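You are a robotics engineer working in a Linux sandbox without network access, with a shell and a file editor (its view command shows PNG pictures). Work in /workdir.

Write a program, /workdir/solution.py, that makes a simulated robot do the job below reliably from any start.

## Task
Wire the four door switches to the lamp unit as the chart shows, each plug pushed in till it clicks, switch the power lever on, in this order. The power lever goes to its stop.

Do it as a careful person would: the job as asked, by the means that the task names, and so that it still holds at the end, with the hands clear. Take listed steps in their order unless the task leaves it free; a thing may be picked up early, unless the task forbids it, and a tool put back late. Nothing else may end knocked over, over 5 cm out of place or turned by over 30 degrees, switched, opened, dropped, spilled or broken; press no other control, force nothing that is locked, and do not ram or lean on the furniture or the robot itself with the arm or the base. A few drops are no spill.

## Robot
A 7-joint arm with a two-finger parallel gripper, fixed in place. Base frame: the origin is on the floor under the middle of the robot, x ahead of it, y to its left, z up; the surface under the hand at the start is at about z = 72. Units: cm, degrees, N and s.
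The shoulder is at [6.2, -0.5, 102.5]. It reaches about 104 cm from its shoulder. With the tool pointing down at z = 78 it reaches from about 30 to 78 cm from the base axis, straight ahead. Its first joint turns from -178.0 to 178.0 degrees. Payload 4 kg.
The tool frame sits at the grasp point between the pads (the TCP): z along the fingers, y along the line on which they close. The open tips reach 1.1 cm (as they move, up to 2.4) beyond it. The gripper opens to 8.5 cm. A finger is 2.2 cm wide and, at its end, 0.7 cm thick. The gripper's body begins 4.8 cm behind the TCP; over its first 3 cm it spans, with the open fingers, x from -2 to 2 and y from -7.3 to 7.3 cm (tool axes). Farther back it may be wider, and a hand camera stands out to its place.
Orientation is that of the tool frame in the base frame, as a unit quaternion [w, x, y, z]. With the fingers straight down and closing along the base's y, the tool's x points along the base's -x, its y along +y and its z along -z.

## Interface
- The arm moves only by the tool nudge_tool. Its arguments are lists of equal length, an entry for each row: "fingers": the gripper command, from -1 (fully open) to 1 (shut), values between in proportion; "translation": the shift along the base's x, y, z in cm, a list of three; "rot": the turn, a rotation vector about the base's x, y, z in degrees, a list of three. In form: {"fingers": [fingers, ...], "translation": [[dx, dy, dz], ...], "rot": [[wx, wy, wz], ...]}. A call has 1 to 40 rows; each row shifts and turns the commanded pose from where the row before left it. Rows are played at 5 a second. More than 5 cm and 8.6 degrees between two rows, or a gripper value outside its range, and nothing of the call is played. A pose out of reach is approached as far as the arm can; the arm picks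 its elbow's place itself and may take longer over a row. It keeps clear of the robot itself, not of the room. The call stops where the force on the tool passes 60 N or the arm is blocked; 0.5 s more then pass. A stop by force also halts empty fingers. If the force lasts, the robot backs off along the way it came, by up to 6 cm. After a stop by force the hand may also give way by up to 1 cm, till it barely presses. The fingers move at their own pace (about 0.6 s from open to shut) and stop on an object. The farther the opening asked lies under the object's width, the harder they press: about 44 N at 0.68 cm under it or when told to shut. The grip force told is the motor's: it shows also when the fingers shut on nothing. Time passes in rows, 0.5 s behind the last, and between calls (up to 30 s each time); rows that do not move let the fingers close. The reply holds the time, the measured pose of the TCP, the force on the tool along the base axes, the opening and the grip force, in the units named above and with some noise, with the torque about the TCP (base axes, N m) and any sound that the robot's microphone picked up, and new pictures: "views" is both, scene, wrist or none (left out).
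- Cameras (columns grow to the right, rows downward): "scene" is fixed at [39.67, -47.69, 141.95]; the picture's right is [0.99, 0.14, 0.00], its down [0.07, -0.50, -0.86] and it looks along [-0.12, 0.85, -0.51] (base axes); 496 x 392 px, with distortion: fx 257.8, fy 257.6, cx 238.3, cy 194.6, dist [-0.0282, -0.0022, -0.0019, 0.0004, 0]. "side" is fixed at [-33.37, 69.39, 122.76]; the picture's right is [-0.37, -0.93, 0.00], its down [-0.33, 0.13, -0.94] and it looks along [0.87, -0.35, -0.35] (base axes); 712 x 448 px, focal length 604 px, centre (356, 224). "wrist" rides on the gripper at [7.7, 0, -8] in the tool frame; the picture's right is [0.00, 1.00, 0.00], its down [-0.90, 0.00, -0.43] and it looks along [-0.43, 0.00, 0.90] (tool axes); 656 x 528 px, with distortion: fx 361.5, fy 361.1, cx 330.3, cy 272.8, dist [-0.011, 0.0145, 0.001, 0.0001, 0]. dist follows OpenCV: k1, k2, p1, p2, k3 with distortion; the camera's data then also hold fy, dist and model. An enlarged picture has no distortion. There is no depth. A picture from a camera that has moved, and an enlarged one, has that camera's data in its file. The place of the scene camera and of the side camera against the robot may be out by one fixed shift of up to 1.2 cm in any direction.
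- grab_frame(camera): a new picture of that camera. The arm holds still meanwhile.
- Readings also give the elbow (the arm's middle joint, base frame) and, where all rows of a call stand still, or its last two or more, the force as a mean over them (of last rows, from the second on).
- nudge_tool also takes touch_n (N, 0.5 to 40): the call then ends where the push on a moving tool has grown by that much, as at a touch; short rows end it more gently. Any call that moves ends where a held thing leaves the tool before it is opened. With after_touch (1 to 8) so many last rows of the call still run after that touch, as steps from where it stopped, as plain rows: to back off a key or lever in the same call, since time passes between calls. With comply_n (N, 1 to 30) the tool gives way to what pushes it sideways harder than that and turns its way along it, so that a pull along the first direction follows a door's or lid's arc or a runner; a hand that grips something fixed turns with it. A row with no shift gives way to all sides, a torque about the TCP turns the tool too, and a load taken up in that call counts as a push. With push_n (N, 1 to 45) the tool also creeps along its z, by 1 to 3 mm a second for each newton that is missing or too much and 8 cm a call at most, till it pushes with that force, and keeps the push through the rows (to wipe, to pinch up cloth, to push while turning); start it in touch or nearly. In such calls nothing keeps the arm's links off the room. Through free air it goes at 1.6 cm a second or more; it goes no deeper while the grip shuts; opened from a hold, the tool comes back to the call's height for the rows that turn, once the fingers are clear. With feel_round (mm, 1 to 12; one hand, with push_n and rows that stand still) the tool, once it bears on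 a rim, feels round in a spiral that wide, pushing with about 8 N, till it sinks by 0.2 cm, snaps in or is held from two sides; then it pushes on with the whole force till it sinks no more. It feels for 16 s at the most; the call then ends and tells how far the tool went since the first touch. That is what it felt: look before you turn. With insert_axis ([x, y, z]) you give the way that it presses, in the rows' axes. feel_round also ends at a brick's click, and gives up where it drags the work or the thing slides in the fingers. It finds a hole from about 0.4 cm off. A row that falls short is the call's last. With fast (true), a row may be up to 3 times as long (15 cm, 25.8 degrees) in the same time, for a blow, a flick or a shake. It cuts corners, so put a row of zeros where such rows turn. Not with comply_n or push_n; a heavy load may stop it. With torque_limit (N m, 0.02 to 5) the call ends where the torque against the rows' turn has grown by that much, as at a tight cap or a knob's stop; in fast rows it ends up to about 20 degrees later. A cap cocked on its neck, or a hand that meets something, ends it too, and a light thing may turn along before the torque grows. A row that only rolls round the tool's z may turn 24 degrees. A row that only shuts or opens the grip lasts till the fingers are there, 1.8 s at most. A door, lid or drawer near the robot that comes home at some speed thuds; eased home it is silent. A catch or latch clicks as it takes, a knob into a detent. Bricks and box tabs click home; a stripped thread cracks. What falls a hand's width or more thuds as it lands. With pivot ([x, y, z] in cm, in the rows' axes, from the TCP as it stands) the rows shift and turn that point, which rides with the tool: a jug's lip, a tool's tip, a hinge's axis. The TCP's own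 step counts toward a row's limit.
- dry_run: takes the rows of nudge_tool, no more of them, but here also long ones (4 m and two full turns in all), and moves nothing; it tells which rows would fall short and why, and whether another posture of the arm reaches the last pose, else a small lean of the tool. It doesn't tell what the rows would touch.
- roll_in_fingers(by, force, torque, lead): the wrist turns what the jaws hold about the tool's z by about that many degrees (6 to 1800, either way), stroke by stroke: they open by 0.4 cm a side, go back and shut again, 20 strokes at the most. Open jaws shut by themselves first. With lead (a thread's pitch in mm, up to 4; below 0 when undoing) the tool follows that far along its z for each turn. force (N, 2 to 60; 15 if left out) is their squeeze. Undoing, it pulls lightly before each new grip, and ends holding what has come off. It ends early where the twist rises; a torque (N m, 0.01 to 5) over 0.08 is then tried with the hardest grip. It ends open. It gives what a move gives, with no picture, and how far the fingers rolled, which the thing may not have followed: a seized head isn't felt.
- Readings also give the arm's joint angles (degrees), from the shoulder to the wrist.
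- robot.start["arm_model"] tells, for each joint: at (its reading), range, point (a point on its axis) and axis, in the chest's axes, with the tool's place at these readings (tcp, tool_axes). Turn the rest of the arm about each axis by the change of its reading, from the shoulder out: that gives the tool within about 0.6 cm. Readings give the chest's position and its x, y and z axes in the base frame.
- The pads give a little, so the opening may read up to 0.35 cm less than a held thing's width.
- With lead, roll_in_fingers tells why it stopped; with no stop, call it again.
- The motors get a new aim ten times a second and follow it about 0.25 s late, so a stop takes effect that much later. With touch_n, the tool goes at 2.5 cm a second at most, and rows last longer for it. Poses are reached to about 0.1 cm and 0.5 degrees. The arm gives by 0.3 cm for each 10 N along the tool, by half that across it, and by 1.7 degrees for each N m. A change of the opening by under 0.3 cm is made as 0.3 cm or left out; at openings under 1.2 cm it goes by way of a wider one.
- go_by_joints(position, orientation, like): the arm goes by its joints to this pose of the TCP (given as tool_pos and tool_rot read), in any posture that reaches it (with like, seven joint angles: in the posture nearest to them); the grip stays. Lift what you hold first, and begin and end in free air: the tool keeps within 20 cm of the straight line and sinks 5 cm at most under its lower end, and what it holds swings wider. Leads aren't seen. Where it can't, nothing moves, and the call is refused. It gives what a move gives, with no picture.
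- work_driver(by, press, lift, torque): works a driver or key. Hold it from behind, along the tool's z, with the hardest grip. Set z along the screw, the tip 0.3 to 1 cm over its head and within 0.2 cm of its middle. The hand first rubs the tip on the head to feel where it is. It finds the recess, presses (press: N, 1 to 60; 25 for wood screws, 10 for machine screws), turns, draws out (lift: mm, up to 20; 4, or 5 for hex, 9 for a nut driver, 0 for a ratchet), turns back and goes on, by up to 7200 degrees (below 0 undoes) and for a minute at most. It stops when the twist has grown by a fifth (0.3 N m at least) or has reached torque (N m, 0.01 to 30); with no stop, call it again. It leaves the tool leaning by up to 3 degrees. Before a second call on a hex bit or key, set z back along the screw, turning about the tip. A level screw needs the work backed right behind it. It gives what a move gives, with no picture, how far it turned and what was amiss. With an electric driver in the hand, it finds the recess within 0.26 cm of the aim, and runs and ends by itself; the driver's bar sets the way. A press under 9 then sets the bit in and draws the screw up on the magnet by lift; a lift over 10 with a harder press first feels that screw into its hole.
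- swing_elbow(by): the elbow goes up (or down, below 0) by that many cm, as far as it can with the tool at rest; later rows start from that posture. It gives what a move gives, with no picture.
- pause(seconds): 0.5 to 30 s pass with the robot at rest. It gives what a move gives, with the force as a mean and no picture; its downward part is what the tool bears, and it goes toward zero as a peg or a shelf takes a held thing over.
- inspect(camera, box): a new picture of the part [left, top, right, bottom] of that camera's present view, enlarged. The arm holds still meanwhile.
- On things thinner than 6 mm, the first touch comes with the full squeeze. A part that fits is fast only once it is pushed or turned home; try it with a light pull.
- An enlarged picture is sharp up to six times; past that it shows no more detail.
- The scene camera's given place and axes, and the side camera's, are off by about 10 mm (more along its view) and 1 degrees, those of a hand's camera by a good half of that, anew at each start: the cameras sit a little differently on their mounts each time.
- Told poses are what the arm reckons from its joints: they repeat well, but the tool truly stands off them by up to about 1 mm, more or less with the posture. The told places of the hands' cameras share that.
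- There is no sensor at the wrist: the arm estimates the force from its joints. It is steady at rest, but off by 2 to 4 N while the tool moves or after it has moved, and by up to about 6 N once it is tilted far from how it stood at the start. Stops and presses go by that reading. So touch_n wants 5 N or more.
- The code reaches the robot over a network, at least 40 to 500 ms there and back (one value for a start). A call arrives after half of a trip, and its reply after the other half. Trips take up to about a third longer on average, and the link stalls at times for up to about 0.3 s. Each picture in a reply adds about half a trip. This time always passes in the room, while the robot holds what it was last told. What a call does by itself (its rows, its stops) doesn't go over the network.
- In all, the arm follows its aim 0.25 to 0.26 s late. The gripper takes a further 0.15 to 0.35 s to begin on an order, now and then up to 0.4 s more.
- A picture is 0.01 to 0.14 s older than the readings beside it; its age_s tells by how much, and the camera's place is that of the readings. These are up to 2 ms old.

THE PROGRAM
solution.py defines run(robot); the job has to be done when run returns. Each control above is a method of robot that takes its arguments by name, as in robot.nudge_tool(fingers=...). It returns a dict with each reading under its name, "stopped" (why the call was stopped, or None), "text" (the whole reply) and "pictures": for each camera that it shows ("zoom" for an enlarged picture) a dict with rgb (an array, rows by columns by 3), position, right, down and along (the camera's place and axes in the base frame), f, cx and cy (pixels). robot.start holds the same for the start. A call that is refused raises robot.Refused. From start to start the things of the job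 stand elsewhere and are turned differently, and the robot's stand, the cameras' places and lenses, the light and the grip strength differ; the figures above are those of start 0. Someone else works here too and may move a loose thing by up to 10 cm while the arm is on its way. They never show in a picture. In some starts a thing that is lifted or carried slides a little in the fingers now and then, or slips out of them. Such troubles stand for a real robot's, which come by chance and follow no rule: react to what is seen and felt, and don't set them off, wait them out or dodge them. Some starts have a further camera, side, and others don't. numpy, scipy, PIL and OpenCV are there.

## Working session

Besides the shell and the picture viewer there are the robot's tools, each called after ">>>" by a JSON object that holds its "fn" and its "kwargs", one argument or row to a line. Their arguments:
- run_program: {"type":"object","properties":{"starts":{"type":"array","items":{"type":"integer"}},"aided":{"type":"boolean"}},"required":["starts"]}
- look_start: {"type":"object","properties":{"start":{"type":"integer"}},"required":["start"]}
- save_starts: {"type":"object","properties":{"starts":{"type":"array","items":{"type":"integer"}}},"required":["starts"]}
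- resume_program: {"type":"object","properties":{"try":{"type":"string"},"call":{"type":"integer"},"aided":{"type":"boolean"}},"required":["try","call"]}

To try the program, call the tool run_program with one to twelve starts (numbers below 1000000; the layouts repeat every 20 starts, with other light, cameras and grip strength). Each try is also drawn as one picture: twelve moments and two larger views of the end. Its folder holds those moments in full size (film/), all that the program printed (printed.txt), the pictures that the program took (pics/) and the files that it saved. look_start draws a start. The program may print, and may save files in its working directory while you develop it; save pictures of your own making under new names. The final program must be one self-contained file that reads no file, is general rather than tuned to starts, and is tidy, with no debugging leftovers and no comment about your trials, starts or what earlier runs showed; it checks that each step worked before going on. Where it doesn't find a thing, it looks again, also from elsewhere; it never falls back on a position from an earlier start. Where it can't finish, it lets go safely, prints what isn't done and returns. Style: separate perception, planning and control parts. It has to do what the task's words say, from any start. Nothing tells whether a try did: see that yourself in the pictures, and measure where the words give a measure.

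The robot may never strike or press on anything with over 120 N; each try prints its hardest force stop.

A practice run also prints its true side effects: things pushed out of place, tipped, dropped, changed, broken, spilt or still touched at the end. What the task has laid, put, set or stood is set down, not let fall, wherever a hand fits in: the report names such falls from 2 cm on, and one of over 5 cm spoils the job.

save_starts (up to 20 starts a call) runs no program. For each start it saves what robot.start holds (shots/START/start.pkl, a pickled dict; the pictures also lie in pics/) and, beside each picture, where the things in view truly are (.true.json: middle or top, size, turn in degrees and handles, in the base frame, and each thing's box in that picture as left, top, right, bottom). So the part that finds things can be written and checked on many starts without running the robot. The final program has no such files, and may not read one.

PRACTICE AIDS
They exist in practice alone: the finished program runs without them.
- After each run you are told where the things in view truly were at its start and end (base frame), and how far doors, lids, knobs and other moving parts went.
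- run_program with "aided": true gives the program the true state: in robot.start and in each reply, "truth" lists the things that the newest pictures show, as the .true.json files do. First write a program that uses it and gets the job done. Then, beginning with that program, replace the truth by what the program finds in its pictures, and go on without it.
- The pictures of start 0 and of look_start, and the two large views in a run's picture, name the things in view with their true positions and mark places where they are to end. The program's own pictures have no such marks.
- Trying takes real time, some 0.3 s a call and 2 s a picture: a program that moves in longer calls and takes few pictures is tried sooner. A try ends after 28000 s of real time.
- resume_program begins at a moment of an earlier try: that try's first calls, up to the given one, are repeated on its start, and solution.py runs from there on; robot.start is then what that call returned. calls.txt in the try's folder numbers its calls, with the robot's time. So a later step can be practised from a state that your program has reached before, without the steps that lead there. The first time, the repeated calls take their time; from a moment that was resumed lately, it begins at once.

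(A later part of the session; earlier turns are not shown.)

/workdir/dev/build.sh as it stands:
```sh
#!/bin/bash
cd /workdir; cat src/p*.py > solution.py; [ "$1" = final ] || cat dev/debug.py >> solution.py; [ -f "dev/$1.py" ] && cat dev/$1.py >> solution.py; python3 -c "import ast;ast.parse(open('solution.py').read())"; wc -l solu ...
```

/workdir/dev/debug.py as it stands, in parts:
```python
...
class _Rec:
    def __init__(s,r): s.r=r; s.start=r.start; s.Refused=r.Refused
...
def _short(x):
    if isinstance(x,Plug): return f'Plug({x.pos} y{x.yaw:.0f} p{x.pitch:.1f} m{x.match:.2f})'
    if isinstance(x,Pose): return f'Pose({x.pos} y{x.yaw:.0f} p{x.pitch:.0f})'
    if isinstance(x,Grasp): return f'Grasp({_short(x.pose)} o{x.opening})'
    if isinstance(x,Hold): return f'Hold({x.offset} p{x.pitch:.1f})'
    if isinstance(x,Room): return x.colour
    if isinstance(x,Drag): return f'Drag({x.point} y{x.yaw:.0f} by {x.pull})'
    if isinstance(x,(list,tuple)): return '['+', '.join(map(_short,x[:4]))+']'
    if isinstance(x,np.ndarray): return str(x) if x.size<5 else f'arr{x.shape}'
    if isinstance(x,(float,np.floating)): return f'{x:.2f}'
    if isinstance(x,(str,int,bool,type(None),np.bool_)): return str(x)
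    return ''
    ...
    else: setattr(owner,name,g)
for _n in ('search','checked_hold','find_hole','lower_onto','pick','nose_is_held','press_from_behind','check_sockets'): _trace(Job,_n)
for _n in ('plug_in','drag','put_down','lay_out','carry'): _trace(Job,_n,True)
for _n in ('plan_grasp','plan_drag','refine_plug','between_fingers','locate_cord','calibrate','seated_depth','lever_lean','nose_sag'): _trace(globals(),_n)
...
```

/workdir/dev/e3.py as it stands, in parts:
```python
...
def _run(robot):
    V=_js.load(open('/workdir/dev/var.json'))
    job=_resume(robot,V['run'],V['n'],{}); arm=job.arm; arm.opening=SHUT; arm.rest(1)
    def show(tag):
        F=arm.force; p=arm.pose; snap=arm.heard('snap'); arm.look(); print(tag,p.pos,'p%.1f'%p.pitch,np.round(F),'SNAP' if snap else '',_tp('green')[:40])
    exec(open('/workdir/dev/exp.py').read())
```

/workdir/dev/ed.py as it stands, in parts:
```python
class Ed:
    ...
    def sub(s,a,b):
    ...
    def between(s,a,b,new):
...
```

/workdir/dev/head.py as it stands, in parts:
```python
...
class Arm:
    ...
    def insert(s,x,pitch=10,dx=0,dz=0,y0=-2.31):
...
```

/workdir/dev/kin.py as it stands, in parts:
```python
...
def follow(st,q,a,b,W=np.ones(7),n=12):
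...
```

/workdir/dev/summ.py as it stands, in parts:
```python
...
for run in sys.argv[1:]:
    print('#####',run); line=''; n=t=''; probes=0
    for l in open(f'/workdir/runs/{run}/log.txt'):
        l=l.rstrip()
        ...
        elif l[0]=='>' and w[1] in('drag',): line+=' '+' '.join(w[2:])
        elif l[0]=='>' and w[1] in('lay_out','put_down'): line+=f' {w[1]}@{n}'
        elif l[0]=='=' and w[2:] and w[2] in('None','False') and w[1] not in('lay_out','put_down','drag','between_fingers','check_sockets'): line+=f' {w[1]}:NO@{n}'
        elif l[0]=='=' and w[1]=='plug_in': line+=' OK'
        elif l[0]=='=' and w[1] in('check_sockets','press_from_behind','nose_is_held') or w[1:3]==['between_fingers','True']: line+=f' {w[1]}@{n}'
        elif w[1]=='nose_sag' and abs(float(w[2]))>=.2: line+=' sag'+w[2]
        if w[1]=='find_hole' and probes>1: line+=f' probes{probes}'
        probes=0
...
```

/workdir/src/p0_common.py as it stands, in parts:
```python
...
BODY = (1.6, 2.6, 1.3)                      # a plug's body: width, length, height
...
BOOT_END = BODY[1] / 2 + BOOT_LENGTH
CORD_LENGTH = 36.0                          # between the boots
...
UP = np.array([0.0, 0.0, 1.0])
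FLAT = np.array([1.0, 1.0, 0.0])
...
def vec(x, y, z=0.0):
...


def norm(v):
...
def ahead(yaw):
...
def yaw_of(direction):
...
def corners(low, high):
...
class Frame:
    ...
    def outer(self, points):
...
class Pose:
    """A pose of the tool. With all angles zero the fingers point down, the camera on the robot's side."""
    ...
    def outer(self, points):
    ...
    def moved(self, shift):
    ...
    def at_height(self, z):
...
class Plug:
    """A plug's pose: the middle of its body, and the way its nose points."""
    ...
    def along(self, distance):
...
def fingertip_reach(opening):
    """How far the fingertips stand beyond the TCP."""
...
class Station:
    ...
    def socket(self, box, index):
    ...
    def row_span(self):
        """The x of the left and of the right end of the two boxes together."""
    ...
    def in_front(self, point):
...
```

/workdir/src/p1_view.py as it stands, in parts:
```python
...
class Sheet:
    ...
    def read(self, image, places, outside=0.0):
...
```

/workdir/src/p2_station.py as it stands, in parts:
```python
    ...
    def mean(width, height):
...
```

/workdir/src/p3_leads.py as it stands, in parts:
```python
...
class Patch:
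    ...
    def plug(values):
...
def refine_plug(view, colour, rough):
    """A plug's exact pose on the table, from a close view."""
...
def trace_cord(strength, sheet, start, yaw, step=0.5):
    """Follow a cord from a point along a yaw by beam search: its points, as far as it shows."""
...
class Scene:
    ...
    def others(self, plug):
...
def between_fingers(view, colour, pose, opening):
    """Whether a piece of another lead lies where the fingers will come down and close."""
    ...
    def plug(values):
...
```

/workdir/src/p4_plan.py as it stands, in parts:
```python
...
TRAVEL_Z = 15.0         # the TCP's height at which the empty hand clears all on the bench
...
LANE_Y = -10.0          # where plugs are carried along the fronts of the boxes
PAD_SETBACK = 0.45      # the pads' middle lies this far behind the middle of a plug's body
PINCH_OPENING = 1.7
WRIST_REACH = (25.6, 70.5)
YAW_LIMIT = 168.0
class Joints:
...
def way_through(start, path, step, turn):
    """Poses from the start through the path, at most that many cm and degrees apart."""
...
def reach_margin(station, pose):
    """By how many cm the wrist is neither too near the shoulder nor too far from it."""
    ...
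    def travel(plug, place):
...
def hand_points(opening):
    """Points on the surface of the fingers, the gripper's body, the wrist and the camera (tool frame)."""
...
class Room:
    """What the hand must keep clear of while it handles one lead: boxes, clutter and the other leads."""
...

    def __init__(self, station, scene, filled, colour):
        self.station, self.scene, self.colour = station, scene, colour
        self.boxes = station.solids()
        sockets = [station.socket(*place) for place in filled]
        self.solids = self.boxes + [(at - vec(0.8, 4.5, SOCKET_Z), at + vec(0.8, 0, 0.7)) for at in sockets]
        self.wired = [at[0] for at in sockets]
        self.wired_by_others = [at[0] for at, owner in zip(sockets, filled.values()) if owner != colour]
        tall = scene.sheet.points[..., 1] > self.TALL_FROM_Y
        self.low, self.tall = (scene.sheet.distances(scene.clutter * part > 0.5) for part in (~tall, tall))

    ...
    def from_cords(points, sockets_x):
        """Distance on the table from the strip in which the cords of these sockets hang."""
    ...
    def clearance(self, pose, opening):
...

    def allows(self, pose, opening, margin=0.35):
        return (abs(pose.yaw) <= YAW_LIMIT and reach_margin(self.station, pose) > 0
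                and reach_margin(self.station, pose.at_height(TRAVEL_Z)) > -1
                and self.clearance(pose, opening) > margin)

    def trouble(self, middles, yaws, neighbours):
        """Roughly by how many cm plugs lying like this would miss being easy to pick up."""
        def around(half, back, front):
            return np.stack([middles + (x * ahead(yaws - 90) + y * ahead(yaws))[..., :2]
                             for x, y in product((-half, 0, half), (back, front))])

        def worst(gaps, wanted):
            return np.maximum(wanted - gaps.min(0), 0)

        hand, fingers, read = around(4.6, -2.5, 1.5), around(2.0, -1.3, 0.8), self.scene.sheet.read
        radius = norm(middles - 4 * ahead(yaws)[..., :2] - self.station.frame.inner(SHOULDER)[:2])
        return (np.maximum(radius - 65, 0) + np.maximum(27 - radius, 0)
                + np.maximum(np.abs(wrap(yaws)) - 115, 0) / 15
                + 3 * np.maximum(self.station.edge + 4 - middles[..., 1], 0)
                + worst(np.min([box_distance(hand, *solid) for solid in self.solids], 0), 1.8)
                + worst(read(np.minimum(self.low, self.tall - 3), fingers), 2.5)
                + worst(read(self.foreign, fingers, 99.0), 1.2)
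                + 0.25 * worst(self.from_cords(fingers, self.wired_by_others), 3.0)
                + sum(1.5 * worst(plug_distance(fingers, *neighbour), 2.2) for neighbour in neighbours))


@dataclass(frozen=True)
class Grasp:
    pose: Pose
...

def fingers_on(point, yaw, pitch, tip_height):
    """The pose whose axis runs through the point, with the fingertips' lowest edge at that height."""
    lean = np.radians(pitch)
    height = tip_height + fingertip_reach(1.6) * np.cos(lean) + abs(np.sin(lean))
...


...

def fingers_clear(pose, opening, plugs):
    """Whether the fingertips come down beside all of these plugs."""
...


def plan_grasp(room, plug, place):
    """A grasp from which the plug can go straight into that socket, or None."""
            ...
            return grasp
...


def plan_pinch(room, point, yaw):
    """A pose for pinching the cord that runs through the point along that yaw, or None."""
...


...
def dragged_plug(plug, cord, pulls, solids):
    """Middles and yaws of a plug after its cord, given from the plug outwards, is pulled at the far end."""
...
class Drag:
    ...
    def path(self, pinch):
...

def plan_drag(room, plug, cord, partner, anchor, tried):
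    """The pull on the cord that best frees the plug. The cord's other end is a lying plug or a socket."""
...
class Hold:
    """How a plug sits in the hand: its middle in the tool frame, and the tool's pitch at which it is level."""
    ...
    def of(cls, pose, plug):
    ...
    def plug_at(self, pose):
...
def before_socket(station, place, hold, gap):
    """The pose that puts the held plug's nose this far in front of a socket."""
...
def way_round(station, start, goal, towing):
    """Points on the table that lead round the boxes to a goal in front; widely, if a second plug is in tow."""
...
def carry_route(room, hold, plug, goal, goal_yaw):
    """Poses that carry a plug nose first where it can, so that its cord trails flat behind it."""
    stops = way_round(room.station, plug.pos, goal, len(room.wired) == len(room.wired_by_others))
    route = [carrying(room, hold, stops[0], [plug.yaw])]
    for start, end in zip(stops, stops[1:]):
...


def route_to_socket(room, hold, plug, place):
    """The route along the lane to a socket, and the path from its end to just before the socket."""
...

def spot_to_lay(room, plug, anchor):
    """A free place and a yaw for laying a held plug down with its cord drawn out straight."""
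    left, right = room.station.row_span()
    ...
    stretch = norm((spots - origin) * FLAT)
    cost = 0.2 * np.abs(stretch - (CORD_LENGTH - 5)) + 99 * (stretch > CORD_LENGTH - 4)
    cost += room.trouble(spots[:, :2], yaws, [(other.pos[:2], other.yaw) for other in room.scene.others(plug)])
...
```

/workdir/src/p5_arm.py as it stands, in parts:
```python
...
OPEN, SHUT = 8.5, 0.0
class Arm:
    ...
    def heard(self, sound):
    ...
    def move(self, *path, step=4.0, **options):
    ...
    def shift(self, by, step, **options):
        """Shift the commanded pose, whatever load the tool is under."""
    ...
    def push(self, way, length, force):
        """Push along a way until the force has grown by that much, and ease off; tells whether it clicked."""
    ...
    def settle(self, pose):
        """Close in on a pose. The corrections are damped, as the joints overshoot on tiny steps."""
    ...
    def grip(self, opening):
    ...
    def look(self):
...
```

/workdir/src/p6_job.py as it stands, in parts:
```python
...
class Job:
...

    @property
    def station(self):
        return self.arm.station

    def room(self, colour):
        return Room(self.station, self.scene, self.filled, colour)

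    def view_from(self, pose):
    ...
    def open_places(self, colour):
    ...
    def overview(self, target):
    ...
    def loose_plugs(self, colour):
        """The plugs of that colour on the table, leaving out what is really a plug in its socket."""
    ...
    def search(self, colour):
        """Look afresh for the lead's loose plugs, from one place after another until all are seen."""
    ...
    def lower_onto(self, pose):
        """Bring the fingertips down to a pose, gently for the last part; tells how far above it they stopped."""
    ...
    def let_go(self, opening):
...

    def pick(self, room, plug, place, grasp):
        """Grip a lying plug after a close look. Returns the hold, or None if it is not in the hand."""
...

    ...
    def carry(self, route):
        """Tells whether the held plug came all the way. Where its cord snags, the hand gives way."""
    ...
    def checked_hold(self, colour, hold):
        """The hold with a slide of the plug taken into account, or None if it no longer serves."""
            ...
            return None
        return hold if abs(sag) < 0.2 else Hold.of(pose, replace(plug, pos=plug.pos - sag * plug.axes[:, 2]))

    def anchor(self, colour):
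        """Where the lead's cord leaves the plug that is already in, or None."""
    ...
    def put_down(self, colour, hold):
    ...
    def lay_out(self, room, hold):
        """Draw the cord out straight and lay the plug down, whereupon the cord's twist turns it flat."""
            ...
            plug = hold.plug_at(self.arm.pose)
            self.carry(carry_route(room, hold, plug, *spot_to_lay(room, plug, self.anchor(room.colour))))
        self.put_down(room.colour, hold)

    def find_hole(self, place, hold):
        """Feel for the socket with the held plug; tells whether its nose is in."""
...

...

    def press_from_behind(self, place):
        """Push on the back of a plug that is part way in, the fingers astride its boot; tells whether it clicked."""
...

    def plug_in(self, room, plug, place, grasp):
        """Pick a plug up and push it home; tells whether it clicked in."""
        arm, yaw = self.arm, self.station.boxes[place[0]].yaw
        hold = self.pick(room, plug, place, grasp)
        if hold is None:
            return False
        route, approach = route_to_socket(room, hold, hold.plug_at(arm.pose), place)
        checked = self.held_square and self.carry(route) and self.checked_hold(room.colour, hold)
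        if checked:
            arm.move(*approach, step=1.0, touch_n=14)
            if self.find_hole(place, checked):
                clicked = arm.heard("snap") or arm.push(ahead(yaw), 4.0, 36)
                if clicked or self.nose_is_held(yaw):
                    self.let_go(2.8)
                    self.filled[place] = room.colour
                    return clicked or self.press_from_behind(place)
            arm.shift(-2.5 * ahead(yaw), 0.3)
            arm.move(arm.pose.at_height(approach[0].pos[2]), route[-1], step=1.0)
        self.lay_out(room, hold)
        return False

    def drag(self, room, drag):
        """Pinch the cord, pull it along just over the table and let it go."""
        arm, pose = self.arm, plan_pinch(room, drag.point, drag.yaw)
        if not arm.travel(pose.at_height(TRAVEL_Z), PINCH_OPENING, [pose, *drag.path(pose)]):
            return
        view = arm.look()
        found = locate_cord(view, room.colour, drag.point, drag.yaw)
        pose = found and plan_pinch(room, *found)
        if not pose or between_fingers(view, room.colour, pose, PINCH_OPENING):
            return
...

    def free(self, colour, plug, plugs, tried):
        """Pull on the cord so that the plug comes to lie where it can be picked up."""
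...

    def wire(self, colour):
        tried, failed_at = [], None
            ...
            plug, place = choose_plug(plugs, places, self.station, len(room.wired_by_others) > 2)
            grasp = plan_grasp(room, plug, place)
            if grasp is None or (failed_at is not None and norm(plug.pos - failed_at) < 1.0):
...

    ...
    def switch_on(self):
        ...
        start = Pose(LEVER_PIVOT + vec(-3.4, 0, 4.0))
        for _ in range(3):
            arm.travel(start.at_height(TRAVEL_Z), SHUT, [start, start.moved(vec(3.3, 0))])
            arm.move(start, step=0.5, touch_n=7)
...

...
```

View /tmp/a.png

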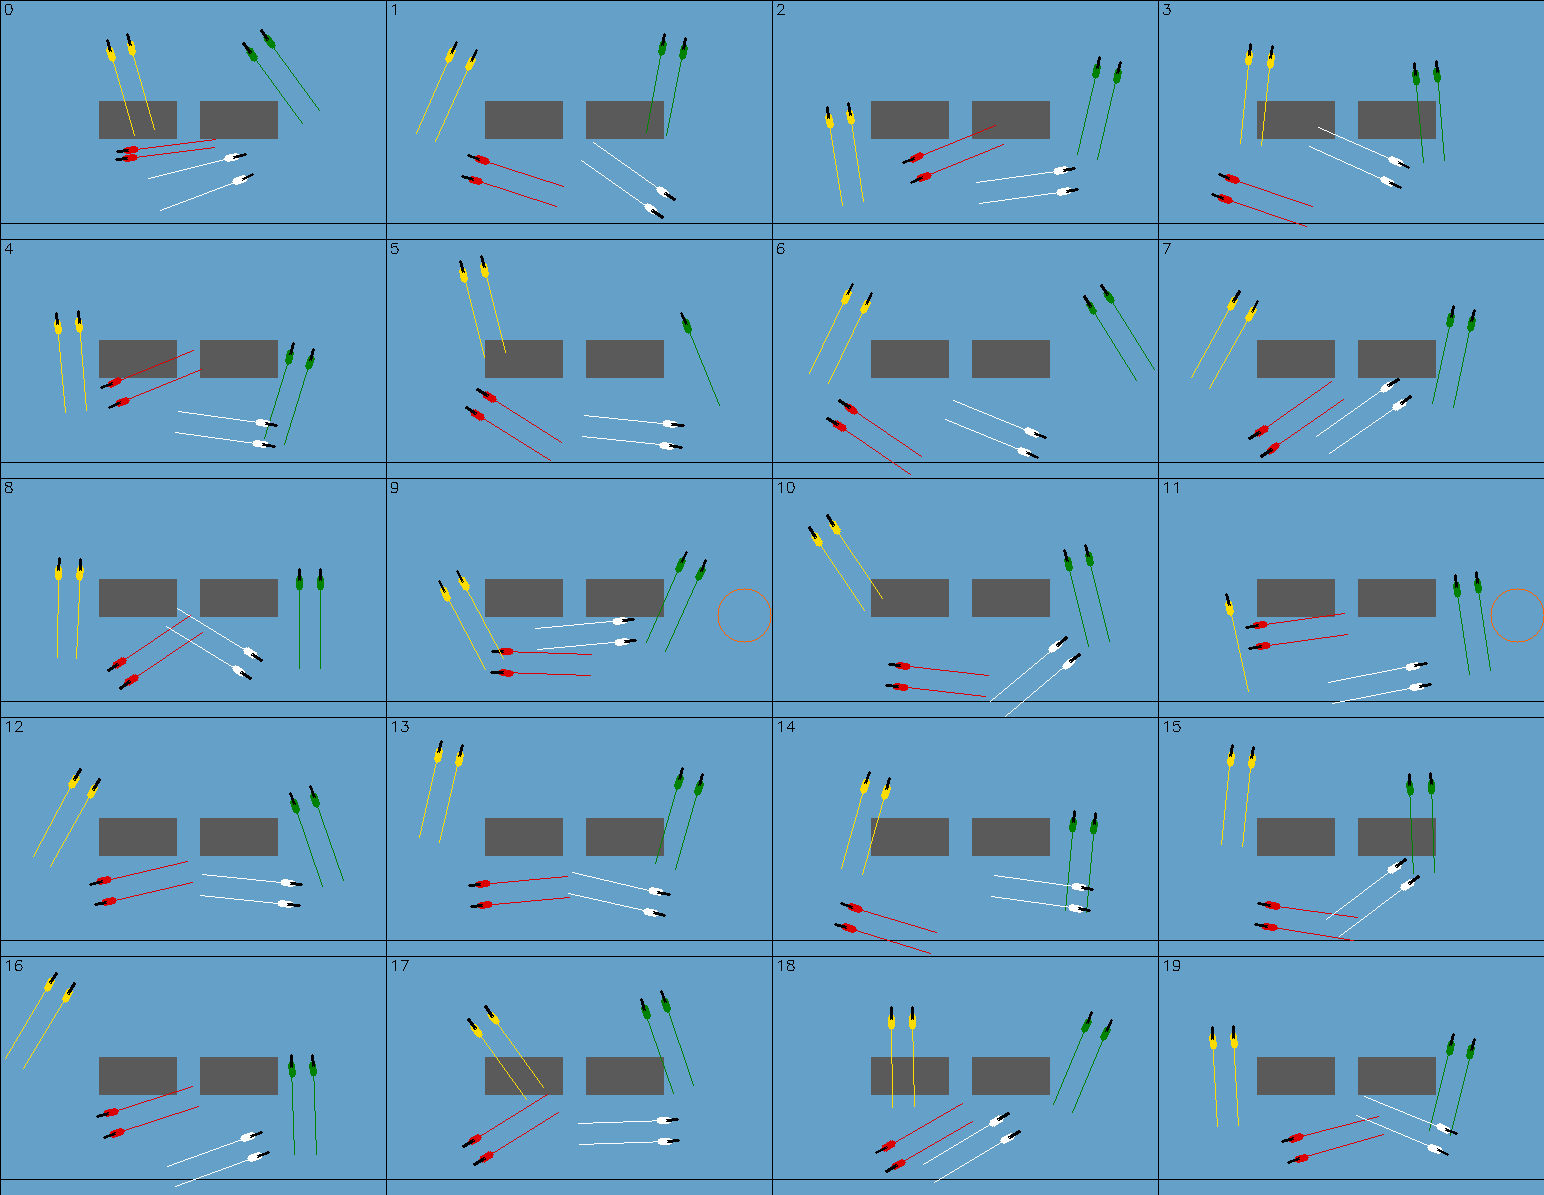

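```bash
cd /workdir; cat dev/ed.py; cat > /tmp/edit1.py <<'EOF'
import sys; sys.path.insert(0,'/workdir/dev')
from ed import Ed
e=Ed('src/p4_plan.py')
e.between('def fingers_on(point','def fingers_clear(','''def fingers_on(point, yaw, pitch, tip_height, roll=0.0, opening=0.0):
    """The pose whose axis runs through the point, with the fingertips' lowest edge at that height."""
    pose, half = Pose(np.zeros(3), yaw, pitch, roll), vec(1.0, opening / 2 + 0.7)
    lowest = pose.outer(corners(-half, half) + fingertip_reach(BODY[0]) * UP)[:, 2].min()
    axis = pose.outer(UP)
    return replace(pose, pos=point + axis * (tip_height - lowest - point[2]) / axis[2])


def rolled(plug, roll):
    """A lying plug as it stands on its edge once leaning fingers have closed on it."""
    height = (BODY[2] * np.cos(np.radians(roll)) + BODY[0] * abs(np.sin(np.radians(roll)))) / 2
    return replace(plug, pos=plug.pos * FLAT + height * UP, roll=roll)


def grasp_of(plug, pitch, roll, opening, tip_height=0.15):
    point = rolled(plug, roll).along(-PAD_SETBACK)
    return Grasp(fingers_on(point, plug.yaw, pitch, tip_height - abs(roll) / 200, roll, opening), opening)


''')
e.between('def plan_grasp(','def plan_pinch(','''def plan_grasp(room, plug):
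    """A grasp from which the plug can go straight into a socket, leaning away from a wall if need be; or None."""
    for roll, pitch, opening in product(ROLLS, (10, 15, 5, 20, 25, 0), (3.0, 2.3)):
        grasp = grasp_of(plug, pitch, roll, opening)
        hold = Hold.of(grasp.pose, rolled(plug, roll))
        if (fingers_clear(grasp.pose, opening, room.scene.others(plug)) and room.allows(grasp.pose, opening)
                and all(reach_margin(room.station, before_socket(room.station, place, hold, 1.0)) > 0
                        for place in room.places)):
            return grasp
    return None


''')
e.sub('''WRIST_REACH =''','''ROLLS = (0, 8, -8, 14, -14, 19, -19, 24, -24)
WRIST_REACH =''')
e.sub('''    def __init__(self, station, scene, filled, colour):
        self.station, self.scene, self.colour = station, scene, colour
''','''    def __init__(self, station, scene, filled, colour, places):
        self.station, self.scene, self.colour, self.places = station, scene, colour, places
''')
e.sub('''    stops = way_round(room.station, plug.pos, goal, len(room.wired) == len(room.wired_by_others))
''','''    off_the_wall = plug.pos + plug.roll / 6 * ahead(plug.yaw - 90)
    stops = way_round(room.station, off_the_wall, goal, len(room.wired) == len(room.wired_by_others))
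''')
e.sub('''    def allows(self, pose''','''    def in_the_way(self, plug):
        """Whether a plug in front of the boxes lies too near the hanging cords or a wall."""
        return self.station.in_front(plug.pos) and (self.from_cords(plug.pos, self.wired_by_others) < 4.5
                                                    or plan_grasp(self, plug) is None)

    def snags(self, points):
        """Which of the points on the table lie by a cord that hangs from a socket."""
        return (self.from_cords(points, self.wired_by_others) < 4) & (self.scene.sheet.read(self.foreign, points, 99.0) < 1.8)

    def allows(self, pose''')
e.between('def plan_drag(','@dataclass(frozen=True)\nclass Hold','''def plan_drag(room, aim, plug, cord, partner, anchor, tried):
    """The pull on the cord that best frees the plug for the aim's room. The cord ends in a lying plug or a socket."""
    ways = np.array([length * ahead(yaw) for length in (4, 6, 9, 12, 16, 21) for yaw in range(0, 360, 20)])
    footprints, shares = room.boxes[::2], np.linspace(0.1, 1, 14)[:, None, None]
    standing = [(other.pos[:2], other.yaw) for other in room.scene.others(plug) if other is not partner]
    options = []
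    for index in range(4, min(len(cord) - 2, 56), 3):
        point, yaw = cord[index], yaw_of(cord[index + 2] - cord[index - 2])
        pose = plan_pinch(room, point, yaw)
        if pose is None:
            continue
        crowding = max(2.2 - room.scene.sheet.read(room.foreign, point[None], 99.0)[0], 0)
        run = norm(np.diff(cord[:index + 1], axis=0)).sum()
        middles, yaws = dragged_plug(plug, cord[:index + 1], ways[:, :2], footprints)
        cost = 0.04 * norm(ways) + 0.06 * run + 1.5 * sum(norm(point - earlier) < 2.5 for earlier in tried)
        cost += 4 * crowding + 0.03 * norm(middles - vec(np.mean(room.station.row_span()), LANE_Y)[:2])
        cost += 8 * room.snags(point + shares * ways).any(0) + 3 * (norm(middles - plug.pos[:2]) < 1.5)
        cost += 3 * room.snags(plug.pos[:2] + shares * (middles - plug.pos[:2])).any(0)
        beside = []
        if partner is not None:
            beside = [dragged_plug(partner, cord[index:][::-1], ways[:, :2], footprints)]
            cost += 0.25 * aim.trouble(*beside[0], [])
        if anchor is not None:
            cost += 99 * (norm((point + ways - anchor) * FLAT) > CORD_LENGTH - run)
        cost += aim.trouble(middles, yaws, standing + beside) + 99 * (point[1] + ways[:, 1] < room.station.edge + 2)
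        options += [(value, pose, Drag(point, yaw, way)) for value, way in zip(cost, ways) if value < 60]
    for _, pose, drag in sorted(options, key=lambda option: option[0])[:400]:
        lifted, *rest = drag.path(pose)
        if all(room.allows(step, 0.5, 0.5) for step in way_through(lifted, rest, 2.5, 90)[::-1]):
            return drag
    return None


''')
e.sub('''def spot_to_lay(room, plug, anchor):
    """A free place and a yaw for laying a held plug down with its cord drawn out straight."""''','''def spot_to_lay(room, plug, anchor, distance):
    """A free place and a yaw for laying a held plug down, about that far from its anchor or from where it is."""''')
e.sub("np.abs(stretch - (CORD_LENGTH - 5))","np.abs(stretch - distance)")
e.sub("+ 0.25 * worst(self.from_cords(fingers, self.wired_by_others), 3.0)","+ 0.4 * worst(self.from_cords(fingers, self.wired_by_others), 5.0)")

e=Ed('src/p6_job.py')
e.sub('''    def room(self, colour):
        return Room(self.station, self.scene, self.filled, colour)
''','''    def room(self, colour, planned=()):
        """The room for handling a lead, as it is or as it will be once the planned leads are in."""
        filled = {place: other for other in planned for place in self.wiring[other].items()}
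        return Room(self.station, self.scene, {**filled, **self.filled}, colour, self.open_places(colour))
''')
e.between('    def pick(self','    @property\n    def held_square','''    def pick(self, room, plug, grasp, path):
        """Grip a lying plug after a close look, ready for the path to follow. Returns the hold, or None."""
        arm, pitch, roll = self.arm, grasp.pose.pitch, grasp.pose.roll
        if not arm.travel(grasp.pose.at_height(TRAVEL_Z), grasp.opening, [grasp.pose, *path]):
            return None
        view = arm.look()
        seen = refine_plug(view, room.colour, plug)
        if seen.match < 0.6 or norm(seen.pos - plug.pos) > 1.2:
            return None
        grasp = grasp_of(seen, pitch, roll, grasp.opening)
        if between_fingers(view, room.colour, grasp.pose, grasp.opening):
            grasp = grasp_of(seen, pitch, roll, grasp.opening, tip_height=0.5 - abs(roll) / 80)
        if room.clearance(grasp.pose, grasp.opening) < 0.1:
            return None
        if self.lower_onto(grasp.pose) < 0.5:
            if arm.stopped:
                arm.shift(0.15 * UP, 0.2)
            arm.grip(SHUT)
            if BODY[2] - 0.15 < arm.width < BODY[0] + 0.25:
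                return Hold.of(arm.pose, rolled(seen, roll))
        self.let_go(grasp.opening)
        return None

''')
e.sub('''        return hold if abs(sag) < 0.2 else''','''        return hold if -0.35 < sag < 0.2 else''')
e.sub('''            self.carry(carry_route(room, hold, plug, *spot_to_lay(room, plug, self.anchor(room.colour))))
''','''            spot = spot_to_lay(room, plug, self.anchor(room.colour), CORD_LENGTH - 5)
            self.carry(carry_route(room, hold, plug, *spot))
''')
e.between('    def find_hole(','    def press_from_behind(','''    def insert(self, place, hold):
        """Feel for the socket with the held plug and push it home; tells whether it clicked."""
        arm, yaw = self.arm, self.station.boxes[place[0]].yaw
        for sideways, up in self.AIMS:
            ready = before_socket(self.station, place, hold, 0.5).moved(sideways * ahead(yaw - 90) + up * UP)
            arm.settle(ready)
            arm.shift(2.2 * ahead(yaw), 0.12, touch_n=11)
            entered = (arm.pose.pos - ready.pos) @ ahead(yaw) > 0.83
            if arm.heard("snap") or (entered and self.held_square and arm.push(ahead(yaw), 4.0, 32)):
                return True
            arm.shift(-((arm.pose.pos - ready.pos) @ ahead(yaw) + 0.2) * ahead(yaw), 0.2)
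            if not self.held_square:
                break
        return False

''')
e.between('    def plug_in(','    def drag(','''    def plug_in(self, room, plug, place, grasp):
        """Pick a plug up and push it home; tells whether it clicked in."""
        arm, gripped = self.arm, rolled(plug, grasp.pose.roll)
        route, approach = route_to_socket(room, Hold.of(grasp.pose, gripped), gripped, place)
        hold = self.pick(room, plug, grasp, route + approach)
        if hold is None:
            return False
        route, approach = route_to_socket(room, hold, hold.plug_at(arm.pose), place)
        checked = self.held_square and self.carry(route) and self.checked_hold(room.colour, hold)
        if checked:
            arm.move(*approach, step=1.0, touch_n=14)
            clicked = self.insert(place, checked)
            if clicked or arm.width < 1.0:
                self.let_go(2.8)
                self.filled[place] = room.colour
                return clicked
            arm.shift(-1.5 * ahead(arm.pose.yaw), 0.3)
            arm.move(arm.pose.at_height(approach[0].pos[2]), route[-1], step=1.0)
        self.lay_out(room, hold)
        return False

    def move_aside(self, room, aim, plug, grasp):
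        """Pick a plug up and lay it down where it suits the aim's room, drawing the rest of its lead along."""
        spot, gripped = spot_to_lay(aim, plug, None, 15.0), rolled(plug, grasp.pose.roll)
        hold = self.pick(room, plug, grasp, carry_route(room, Hold.of(grasp.pose, gripped), gripped, *spot))
        if hold is not None:
            self.carry(carry_route(room, hold, hold.plug_at(self.arm.pose), *spot))
            self.put_down(room.colour, hold)

''')
e.between('    def free(','    def wire(','''    def free(self, colour, plug, plugs, tried, planned=()):
        """Pull on the cord so that the plug comes to lie where it can be picked up."""
        partner = next((other for other in plugs if other is not plug), None)
        self.overview(plug.along(-8) * FLAT)
        room, aim = self.room(colour), self.room(colour, planned)
        cord = trace_cord(self.scene.cord(colour), self.scene.sheet, plug.along(-BOOT_END), plug.yaw + 180)
        drag = plan_drag(room, aim, plug, cord, partner, self.anchor(colour), tried)
        if drag is not None:
            tried.append(drag.point)
            self.drag(room, drag)
            self.last_seen[colour] = plug.pos + drag.pull / 2

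    def make_way(self, colour, planned):
        """Bring a lead's plugs out from where the planned leads will hang over them."""
        tried, plugs = [], self.loose_plugs(colour)
        for _ in range(4):
            room, aim = self.room(colour), self.room(colour, planned)
            awkward = [plug for plug in plugs if aim.in_the_way(plug)]
            if not awkward:
                return
            grasps = ((plug, plan_grasp(room, plug)) for plug in awkward)
            movable = next(((plug, grasp) for plug, grasp in grasps if grasp), None)
            if movable:
                self.move_aside(room, aim, *movable)
            else:
                self.free(colour, awkward[0], plugs, tried, planned)
            plugs = self.search(colour)

''')
e.sub("grasp = plan_grasp(room, plug, place)","grasp = plan_grasp(room, plug)")
e.sub('''        for _ in range(3):
            for colour in order:''','''        for rank, colour in enumerate(order[1:], 1):
            self.make_way(colour, order[:rank])
        for _ in range(3):
            for colour in order:''')
EOF
python3 /tmp/edit1.py; sed -i "s/'find_hole'/'insert'/; s/,'nose_is_held'//; s/('plug_in','drag'/('move_aside','plug_in','drag'/" dev/debug.py; sed -i "s/f'Pose({x.pos} y{x.yaw:.0f} p{x.pitch:.0f})'/f'Pose({x.pos} y{x.yaw:.0f} p{x.pitch:.0f} r{x.roll:.0f})'/" dev/debug.py
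sed -i "s/w\[1\]=='find_hole'/w[1]=='insert'/; s/('lay_out','put_down'): line/('lay_out','put_down','move_aside'): line/; s/not in('lay_out',/not in('move_aside','lay_out',/" dev/summ.py
python3 - <<'EOF'
import sys; sys.path.insert(0,'/workdir/dev')
from ed import Ed
e=Ed('/workdir/dev/summ.py')
e.sub("        elif w[1]=='nose_sag'","        elif w[1]=='plan_grasp' and not ' r0)' in l: line+=' roll'+re.search(r' r(\\S+)\\)',l)[1]\n        elif w[1]=='nose_sag'")
e.sub("        probes=0\n","        if w[1]=='push' and w[2]=='False': line+=''\n        if w[1]!='push': probes=0\n")
EOF
cd dev; python3 - <<'EOF'
from lib import *
p=Plug(vec(0,0,.65),90)
for r in (0,14,24):
    g=grasp_of(p,10,r,2.3); h=Hold.of(g.pose,rolled(p,r)); print(r,g.pose.pos,h,h.plug_at(g.pose).pos, r/6*ahead(0), g.pose.outer(hand_points(2.3))[:,2].min())
EOF
```

```text
class Ed:
    def __init__(s,p): s.p='/workdir/'+p; s.s=open(s.p).read()
    def sub(s,a,b):
        assert s.s.count(a)==1,(s.s.count(a),a); s.s=s.s.replace(a,b); open(s.p,'w').write(s.s)
    def between(s,a,b,new):
        i=s.s.index(a); j=s.s.index(b,i) if b else len(s.s); s.s=s.s[:i]+new+s.s[j:]; open(s.p,'w').write(s.s)
0 [ 0.81 -0.    2.71] Hold(offset=array([-0.44,  0.  ,  2.17]), pitch=10.0) [-0.    0.    0.65] [-0.  0.  0.] 0.1684696272720747
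14 [0.85 0.55 3.01] Hold(offset=array([-0.44,  0.  ,  2.37]), pitch=10.0) [-0.   -0.    0.82] [-0.    2.33  0.  ] 0.09792100040800467
24 [0.88 0.98 3.12] Hold(offset=array([-0.44,  0.  ,  2.53]), pitch=10.0) [-0.   -0.    0.92] [-0.  4.  0.] 0.046872844098755806Traceback (most recent call last):
  File "<stdin>", line 3, in <module>
  File "/workdir/dev/ed.py", line 2, in __init__
    def __init__(s,p): s.p='/workdir/'+p; s.s=open(s.p).read()
                                              ~~~~^^^^^
FileNotFoundError: [Errno 2] No such file or directory: '/workdir//workdir/dev/summ.py'
```

```bash
cd /workdir; python3 - <<'EOF'
import sys; sys.path.insert(0,'/workdir/dev')
from ed import Ed
e=Ed('dev/summ.py')
e.sub("        elif w[1]=='nose_sag'","        elif w[1]=='plan_grasp' and not ' r0)' in l: line+=' roll'+re.search(r' r(\\S+)\\)',l)[1]\n        elif w[1]=='nose_sag'")
e.sub("        probes=0\n","        if w[1]!='push': probes=0\n")
EOF
dev/build.sh
```

```text
1911 solution.py
```

>>> {"fn": "run_program", "kwargs": {
  "starts": [42,44],
  "aided": true
}}

```text
start 42: the program ran to its end; ended at 3059 s after 1176 calls; force stops 0; side effects: scrap tray was pushed out of place; picture: runs/019_start42/film.png
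truly, at the start (base frame, cm): green test lead middle [70.7, 26.6, 72.2]; green plug middle [80.2, 32.7, 72.6], turned -58.0 degrees; green plug middle [82.6, 28.8, 72.6], turned -58.0 degrees; red test lead middle [46.9, 38.1, 72.2]; red plug middle [36.7, 42.8, 72.6], turned 67.0 degrees; red plug middle [38.5, 47.0, 72.6], turned 67.0 degrees; white test lead middle [48.8, 27.6, 72.2]; white plug middle [59.5, 22.3, 72.6], turned -127.0 degrees; white plug middle [56.7, 18.7, 72.6], turned -127.0 degrees; yellow test lead middle [26.5, 55.3, 72.2]; yellow plug middle [31.5, 66.1, 72.6], turned -36.0 degrees; yellow plug middle [35.3, 63.4, 72.6], turned -36.0 degrees; power lever middle [57.6, 37.4, 81.1], turned to -22.0 degrees (shut -22.0, open 22.0)
truly, at the end (base frame, cm): green test lead middle [38.4, 40.1, 75.3]; green plug middle [26.6, 48.8, 73.0], turned -25.0 degrees; green plug middle [54.6, 36.3, 76.2], turned -45.0 degrees; red test lead middle [44.0, 35.7, 75.6]; red plug middle [60.1, 30.4, 76.2], turned -45.0 degrees; red plug middle [39.0, 51.7, 76.2], turned 136.0 degrees; white test lead middle [41.6, 35.2, 74.3]; white plug middle [41.9, 49.0, 76.2], turned -45.0 degrees; white plug middle [51.7, 38.9, 76.2], turned -44.0 degrees; yellow test lead middle [42.3, 38.7, 76.1]; yellow plug middle [57.4, 33.4, 76.2], turned -46.0 degrees; yellow plug middle [29.1, 44.5, 72.8], turned -73.0 degrees; power lever middle [57.6, 37.4, 81.1], turned to -22.0 degrees (shut -22.0, open 22.0); round mirror knob middle [13.5, 55.5, 72.8], turned -173.0 degrees; green unlock button middle [14.9, 63.6, 73.0], turned -51.0 degrees; white guide frame middle [20.2, 71.1, 74.1], turned -47.0 degrees
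truly, parts that move: power lever turns from -22 (shut) to 22 (open) degrees: -22 at the start, -22 to -22 on the way, -22 at the end
Not done: the yellow lead is not plugged in at both ends.
Not done: the green lead is not plugged in at both ends.
Not done: the power is not switched on.
real 2079 cpu 248

start 44: the program ran to its end; ended at 1727 s after 652 calls; force stops 0; side effects: none; picture: runs/019_start44/film.png
truly, at the start (base frame, cm): green test lead middle [45.4, 29.0, 72.2]; green plug middle [53.6, 38.0, 72.6], turned -62.0 degrees; green plug middle [55.8, 34.0, 72.6], turned -62.0 degrees; red test lead middle [29.9, 51.4, 72.2]; red plug middle [20.2, 56.6, 72.6], turned 67.0 degrees; red plug middle [22.0, 60.8, 72.6], turned 67.0 degrees; white test lead middle [30.3, 39.1, 72.2]; white plug middle [39.2, 31.2, 72.6], turned -143.0 degrees; white plug middle [35.6, 28.4, 72.6], turned -143.0 degrees; yellow test lead middle [16.8, 67.6, 72.2]; yellow plug middle [22.6, 78.1, 72.6], turned -40.0 degrees; yellow plug middle [26.1, 75.1, 72.6], turned -40.0 degrees; power lever middle [43.5, 44.5, 81.1], turned to -22.0 degrees (shut -22.0, open 22.0)
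truly, at the end (base frame, cm): green test lead middle [24.9, 46.2, 73.9]; green plug middle [22.1, 61.7, 76.2], turned -45.0 degrees; green plug middle [40.5, 43.3, 76.2], turned -45.0 degrees; red test lead middle [31.7, 44.8, 74.4]; red plug middle [46.2, 37.7, 76.2], turned -46.0 degrees; red plug middle [25.0, 58.9, 76.2], turned -44.0 degrees; white test lead middle [31.1, 45.0, 75.0]; white plug middle [27.7, 56.0, 76.2], turned -45.0 degrees; white plug middle [37.7, 46.2, 76.2], turned 135.0 degrees; yellow test lead middle [30.8, 40.4, 74.0]; yellow plug middle [30.6, 53.2, 76.2], turned -45.0 degrees; yellow plug middle [43.3, 40.5, 76.2], turned 135.0 degrees; power lever middle [44.5, 43.5, 81.1], turned to 22.0 degrees (shut -22.0, open 22.0); scrap tray middle [60.8, 24.0, 74.0], turned -45.0 degrees; wiring chart middle [52.5, 77.2, 85.3], turned -41.0 degrees
truly, parts that move: power lever turns from -22 (shut) to 22 (open) degrees: -22 at the start, -22 to 22 on the way, 22 at the end
real 1117 cpu 84
```

```bash
cd /workdir; python3 dev/summ.py 019_start42 | cut -c1-260 | head -42;  python3 dev/summ.py 019_start44 | cut -c1-260
```

```text
##### 019_start42
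 J@3 J@14 roll-14 move_aside@33 put_down@40
46 t119 search [([-29.3 -12.9] y84 m0.8), ([-24.4 -10.2] y64 m0.8)] move_aside@46 put_down@53
63 t163 search [([-35.9 -14.2] y148 m0.9), ([-39.8 -11.1] y80 m0.9)]
65 t167 search [([11.4 -11.4] y-80 m0.9), ([10.6 -6.9] y-80 m0.9)] white INdoor2 OK
82 t225 search [([8.7 -11.5] y-76 m0.9)] white INlamp0 OK
104 t284 search [([-39.8 -11.1] y76 m0.9), ([-35.9 -14.2] y148 m0.9)] red INlamp3 between_fingers@106 OK
122 t349 search [([-30.7 -9.9] y76 m0.7)] red INdoor1 lay_out@128 put_down@129 plug_in:NO@133
135 t385 search [([-25.6 -9.7] y52 m0.7)] red INdoor1 lay_out@141 put_down@142 plug_in:NO@146
148 t417 search [([-25.7 -8.8] y72 m0.7)] red Drag([-21.6 -9.0 0.] y-61 by [-5.9 1.0 0.])
163 t449 search [([-30.1 -7.8] y64 m0.7)] red INdoor1 lay_out@169 put_down@170 plug_in:NO@174
176 t486 search [([-25.7 -9.4] y24 m0.7)] red INdoor1 lay_out@182 put_down@183 plug_in:NO@187
189 t517 search [([-25.9 -10.0] y44 m0.7)] red Drag([-22.3 -11.5 0.] y-59 by [-3.8 4.6 0.])
204 t549 search [([-29.8 -6.1] y52 m0.6)] red INdoor1 lay_out@210 put_down@211 plug_in:NO@215
217 t587 search [([-25.0 -9.6] y32 m0.7)] red INdoor1 lay_out@223 put_down@224 plug_in:NO@228
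230 t618 search [([-25.0 -10.2] y40 m0.7)] red Drag([-21.7 -11.6 0.] y-49 by [-5.2 3. 0.])
245 t650 search [([-34.9 4.1] y8 m0.8), ([-39.4 3.4] y8 m0.8)] roll-14 yellow INdoor3 insert:NO@278 probes6 lay_out@280 put_down@281 plug_in:NO@285
291 t776 search [([-23.5 -10.9] y80 m0.7), ([10.2 -10.6] y-120 m0.7)] yellow INlamp2 lay_out@297 put_down@299 plug_in:NO@303
305 t825 search [([-17.6 -11.7] y100 m0.9), ([-23.6 -11.1] y64 m0.8)] yellow INdoor3 between_fingers@307 lay_out@311 put_down@313 plug_in:NO@317
323 t882 search [([-23.5 -11.5] y76 m0.8), ([10.9 -6.9] y-68 m0.7)] yellow INlamp2 lay_out@329 put_down@331 plug_in:NO@335
337 t929 search [([-13.6 -11.8] y116 m0.9), ([-20.0 -14.4] y84 m0.8)] yellow INdoor3 between_fingers@339 pick:NO@345 plug_in:NO@345
347 t954 search [([-13.6 -12.0] y116 m0.9), ([-20.0 -14.4] y80 m0.8)] yellow Drag([-6.0 -14.2 0.] y-92 by [11.8 2.0 0.])
362 t989 search [([-4.1 -9.9] y112 m0.9), ([-13.4 -16.8] y104 m0.9)] yellow INlamp2 between_fingers@364 pick:NO@371 plug_in:NO@371
373 t1018 search [([-13.6 -17.1] y104 m0.9), ([-4.9 -9.0] y104 m0.7)] yellow INlamp2 between_fingers@375 pick:NO@381 plug_in:NO@381
386 t1052 search [([-13.6 -17.1] y100 m0.9), ([-4.7 -8.7] y96 m0.6)] yellow Drag([6.9 -15.5 0.] y176 by [20.6 3.6 0.])
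401 t1087 search [([6.7 -16.3] y96 m0.9), ([14.2 -9.4] y116 m0.8)] yellow INlamp2 OK
419 t1137 search [([18.4 14.6] y-16 m0.9), ([22.8 13.6] y-12 m0.8)] roll-8 green INlamp1 lay_out@425 put_down@427 plug_in:NO@431
437 t1193 search [([13.5 -12.4] y80 m0.8), ([19.8 9.7] y8 m0.8)] plan_grasp:NO@437 green Drag([16.6 -6.6 0.] y-27 by [13.8 -8. 0.])
452 t1227 search [([23.5 -6.3] y84 m0.9), ([20.2 -16.9] y56 m0.9)] green INlamp1 sag-0.5 push:NO@465 push:NO@471 push:NO@475 push:NO@481 push:NO@485 push:NO@491 insert:NO@492 probes6 lay_out@494 put_down@495 plug_in:NO@499
501 t1384 search [([0.3 -10.8] y-72 m0.8), ([-30.7 -9.6] y100 m0.7)] green INdoor0 lay_out@507 put_down@508 plug_in:NO@512
514 t1417 search [([-2.6 -10.9] y-68 m0.9), ([-33.5 -7.6] y100 m0.7)] green INdoor0 lay_out@520 put_down@521 plug_in:NO@525
527 t1454 search [([-2.6 -10.9] y-64 m0.9), ([-28.1 -12.9] y-8 m0.8)] green INlamp1 sag0.2 OK
543 t1498 search [([-25.6 -12.9] y12 m0.8)] green INdoor0 lay_out@549 put_down@550 plug_in:NO@554
556 t1531 search [([-28.3 -12.9] y48 m0.8)] green INdoor0 lay_out@562 put_down@563 plug_in:NO@567
569 t1561 search [([-28.7 -12.9] y48 m0.8)] green Drag([-25.1 -14.5 0.] y-57 by [2.5 3.0 0.])
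584 t1593 search [([-26.9 -11.1] y52 m0.7)] green INdoor0 lay_out@590 put_down@591 plug_in:NO@595 check_sockets@599
601 t1634 search [([-12.7 -17.4] y84 m0.8)] red INdoor1 between_fingers@603 lay_out@607 put_down@608 plug_in:NO@612
614 t1673 search [([-25.6 -7.2] y52 m0.7)] red INdoor1 lay_out@620 put_down@621 plug_in:NO@625
627 t1706 search [([-25.6 -7.6] y44 m0.7)] red Drag([-11.3 -6.0 0.] y-24 by [3.8 -4.6 0.])
641 t1738 search [([-25.7 -7.6] y44 m0.7)] red INdoor1 lay_out@647 put_down@648 plug_in:NO@652
654 t1770 search [([-25.9 -7.9] y44 m0.7)] red Drag([-18.1 -11.2 0.] y-96 by [-3.4 -2. 0.]) between_fingers@658
660 t1785 search [([-25.9 -7.9] y44 m0.7)] red INdoor1 lay_out@666 put_down@667 plug_in:NO@671
##### 019_start44
 J@3 J@14 J@32 REACH@42 J@46 REACH@47 J@53 roll-8 plan_grasp:NO@61 plan_grasp:NO@61 red Drag([-7.2 -3.2 0.] y159 by [-2.5 -3.0 0.])
76 t169 search [([-27.1 -4.7] y84 m0.8), ([-27.4 -1.0] y112 m0.7)] roll-8 plan_grasp:NO@76 plan_grasp:NO@76 red Drag([-16.1 -7.9 0.] y79 by [-8.8 1.5 0.])
91 t202 search [([-35.4 -5.2] y96 m0.8), ([-27.4 -1.0] y112 m0.7)] plan_grasp:NO@91 plan_grasp:NO@91 red Drag([-17.1 -3.6 0.] y-150 by [-18.1 -10.5 0.])
106 t236 search [([-35.4 -2.6] y16 m0.8), ([-36.6 -7.6] y4 m0.8)]
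108 t242 search [([4.4 -14.3] y-96 m0.9), ([5.0 -9.7] y-96 m0.9)] white INdoor2 sag0.2 OK
124 t293 search [([2.8 -12.2] y-104 m0.8)] white INlamp0 lay_out@130 put_down@131 plug_in:NO@135
137 t324 search [([4.0 -12.2] y-104 m0.8)] white INlamp0 lay_out@143 put_down@144 plug_in:NO@148
150 t355 search [([4.4 -12.2] y-104 m0.8)] white Drag([0.1 -11.4 0.] y83 by [-3.9 0.6 0.])
165 t386 search [([0.7 -11.3] y-112 m0.8)] white INlamp0 lay_out@171 put_down@172 plug_in:NO@176
178 t418 search [([4.1 -12.2] y-104 m0.8)] white INlamp0 lay_out@184 put_down@185 plug_in:NO@189
191 t448 search [([4.1 -12.1] y-100 m0.8)] white Drag([-3.1 -10.8 0.] y80 by [-3.9 0.6 0.])
206 t479 search [([0.5 -11.0] y-108 m0.8)] white INlamp0 lay_out@212 put_down@213 plug_in:NO@217
219 t510 search [([3.8 -12.2] y-104 m0.8)] white INlamp0 lay_out@225 put_down@226 plug_in:NO@230
232 t541 search [([3.8 -12.1] y-104 m0.8)] white Drag([-6.3 -10.2 0.] y83 by [-3.9 0.6 0.])
247 t573 search [([-35.4 -2.6] y16 m0.8), ([-36.6 -7.6] y4 m0.8)] red INdoor1 between_fingers@249 REACH@254 carry:NO@254 lay_out@254 put_down@255 plug_in:NO@259 J@262
264 t626 search [([-36.7 -7.6] y-12 m0.8), ([-7.5 -12.5] y-76 m0.8)] red INdoor1 OK
282 t676 search [([-36.9 -7.6] y-16 m0.8)] red INlamp3 between_fingers@284 OK
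300 t737 search [([-39.3 10.6] y4 m0.7), ([-34.9 10.9] y-8 m0.7)] roll-8 yellow INdoor3 J@303 REACH@311 carry:NO@311 lay_out@311 REACH@312 carry:NO@312 put_down@312 REACH@313 REACH@316 plug_in:NO@316 REACH@317 REACH@318 J@319
323 t803 search [([-40.5 -11.9] y-120 m0.9), ([-39.6 6.7] y-8 m0.8)] yellow INdoor3 sag0.4 push:NO@337 BLOCK@343 push:NO@343 push:NO@348 push:NO@355 BLOCK@360 push:NO@360 BLOCK@364 push:NO@364 insert:NO@365 probes6 lay_out@367 put_down@368 plug_in:NO@372
374 t970 search [([12.8 -15.5] y-52 m0.9), ([-16.6 -9.8] y72 m0.7)] yellow INlamp2 between_fingers@376 lay_out@380 put_down@381 plug_in:NO@385
387 t1011 search [([-16.6 -9.8] y72 m0.7), ([-11.5 -12.2] y88 m0.6)] yellow INdoor3 between_fingers@389 OK
405 t1056 search [([-12.9 -16.4] y56 m0.7)] yellow INlamp2 lay_out@411 put_down@412 plug_in:NO@416
418 t1096 search [([-39.1 -12.4] y72 m0.6)] yellow INlamp2 lay_out@424 put_down@426 plug_in:NO@430 J@433
435 t1157 search [([13.9 -10.4] y-80 m0.6)] yellow INlamp2 between_fingers@437 sag0.8 checked_hold:NO@442 lay_out@442 put_down@445 plug_in:NO@449
451 t1214 search [([-39.1 -13.3] y40 m0.9)] yellow INlamp2 pick:NO@459 plug_in:NO@459
461 t1235 search [([-39.3 -13.4] y40 m0.9)] yellow Drag([-36.0 -16.2 0.] y-103 by [3.4 2. 0.])
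476 t1268 search [([-35.8 -12.1] y36 m0.8)] yellow INlamp2 sag0.2 push:NO@490 probes3 OK
502 t1345 search [([10.7 4.3] y-16 m0.9), ([15.2 3.0] y-16 m0.9)] plan_grasp:NO@502 green Drag([9.4 -5.8 0.] y178 by [13.8 -8. 0.])
517 t1378 search [([16.7 -4.9] y16 m0.9), ([16.3 -0.2] y16 m0.9)] roll-8 green INlamp1 sag0.4 insert:NO@549 probes6 lay_out@551 put_down@552 plug_in:NO@556
562 t1491 search [([6.5 -8.6] y-72 m0.9), ([-31.5 -8.8] y72 m0.9)] green INlamp1 sag0.2 OK
580 t1539 search [([-21.4 -10.7] y48 m0.9)] green INdoor0 OK check_sockets@599
601 t1594 search [([2.9 -7.9] y-96 m0.9)] roll8 white INlamp0 lay_out@607 put_down@608 plug_in:NO@612
614 t1631 search [([9.2 -10.6] y-104 m0.9)] white INlamp0 sag0.2 push:NO@628 probes3 OK check_sockets@645
```

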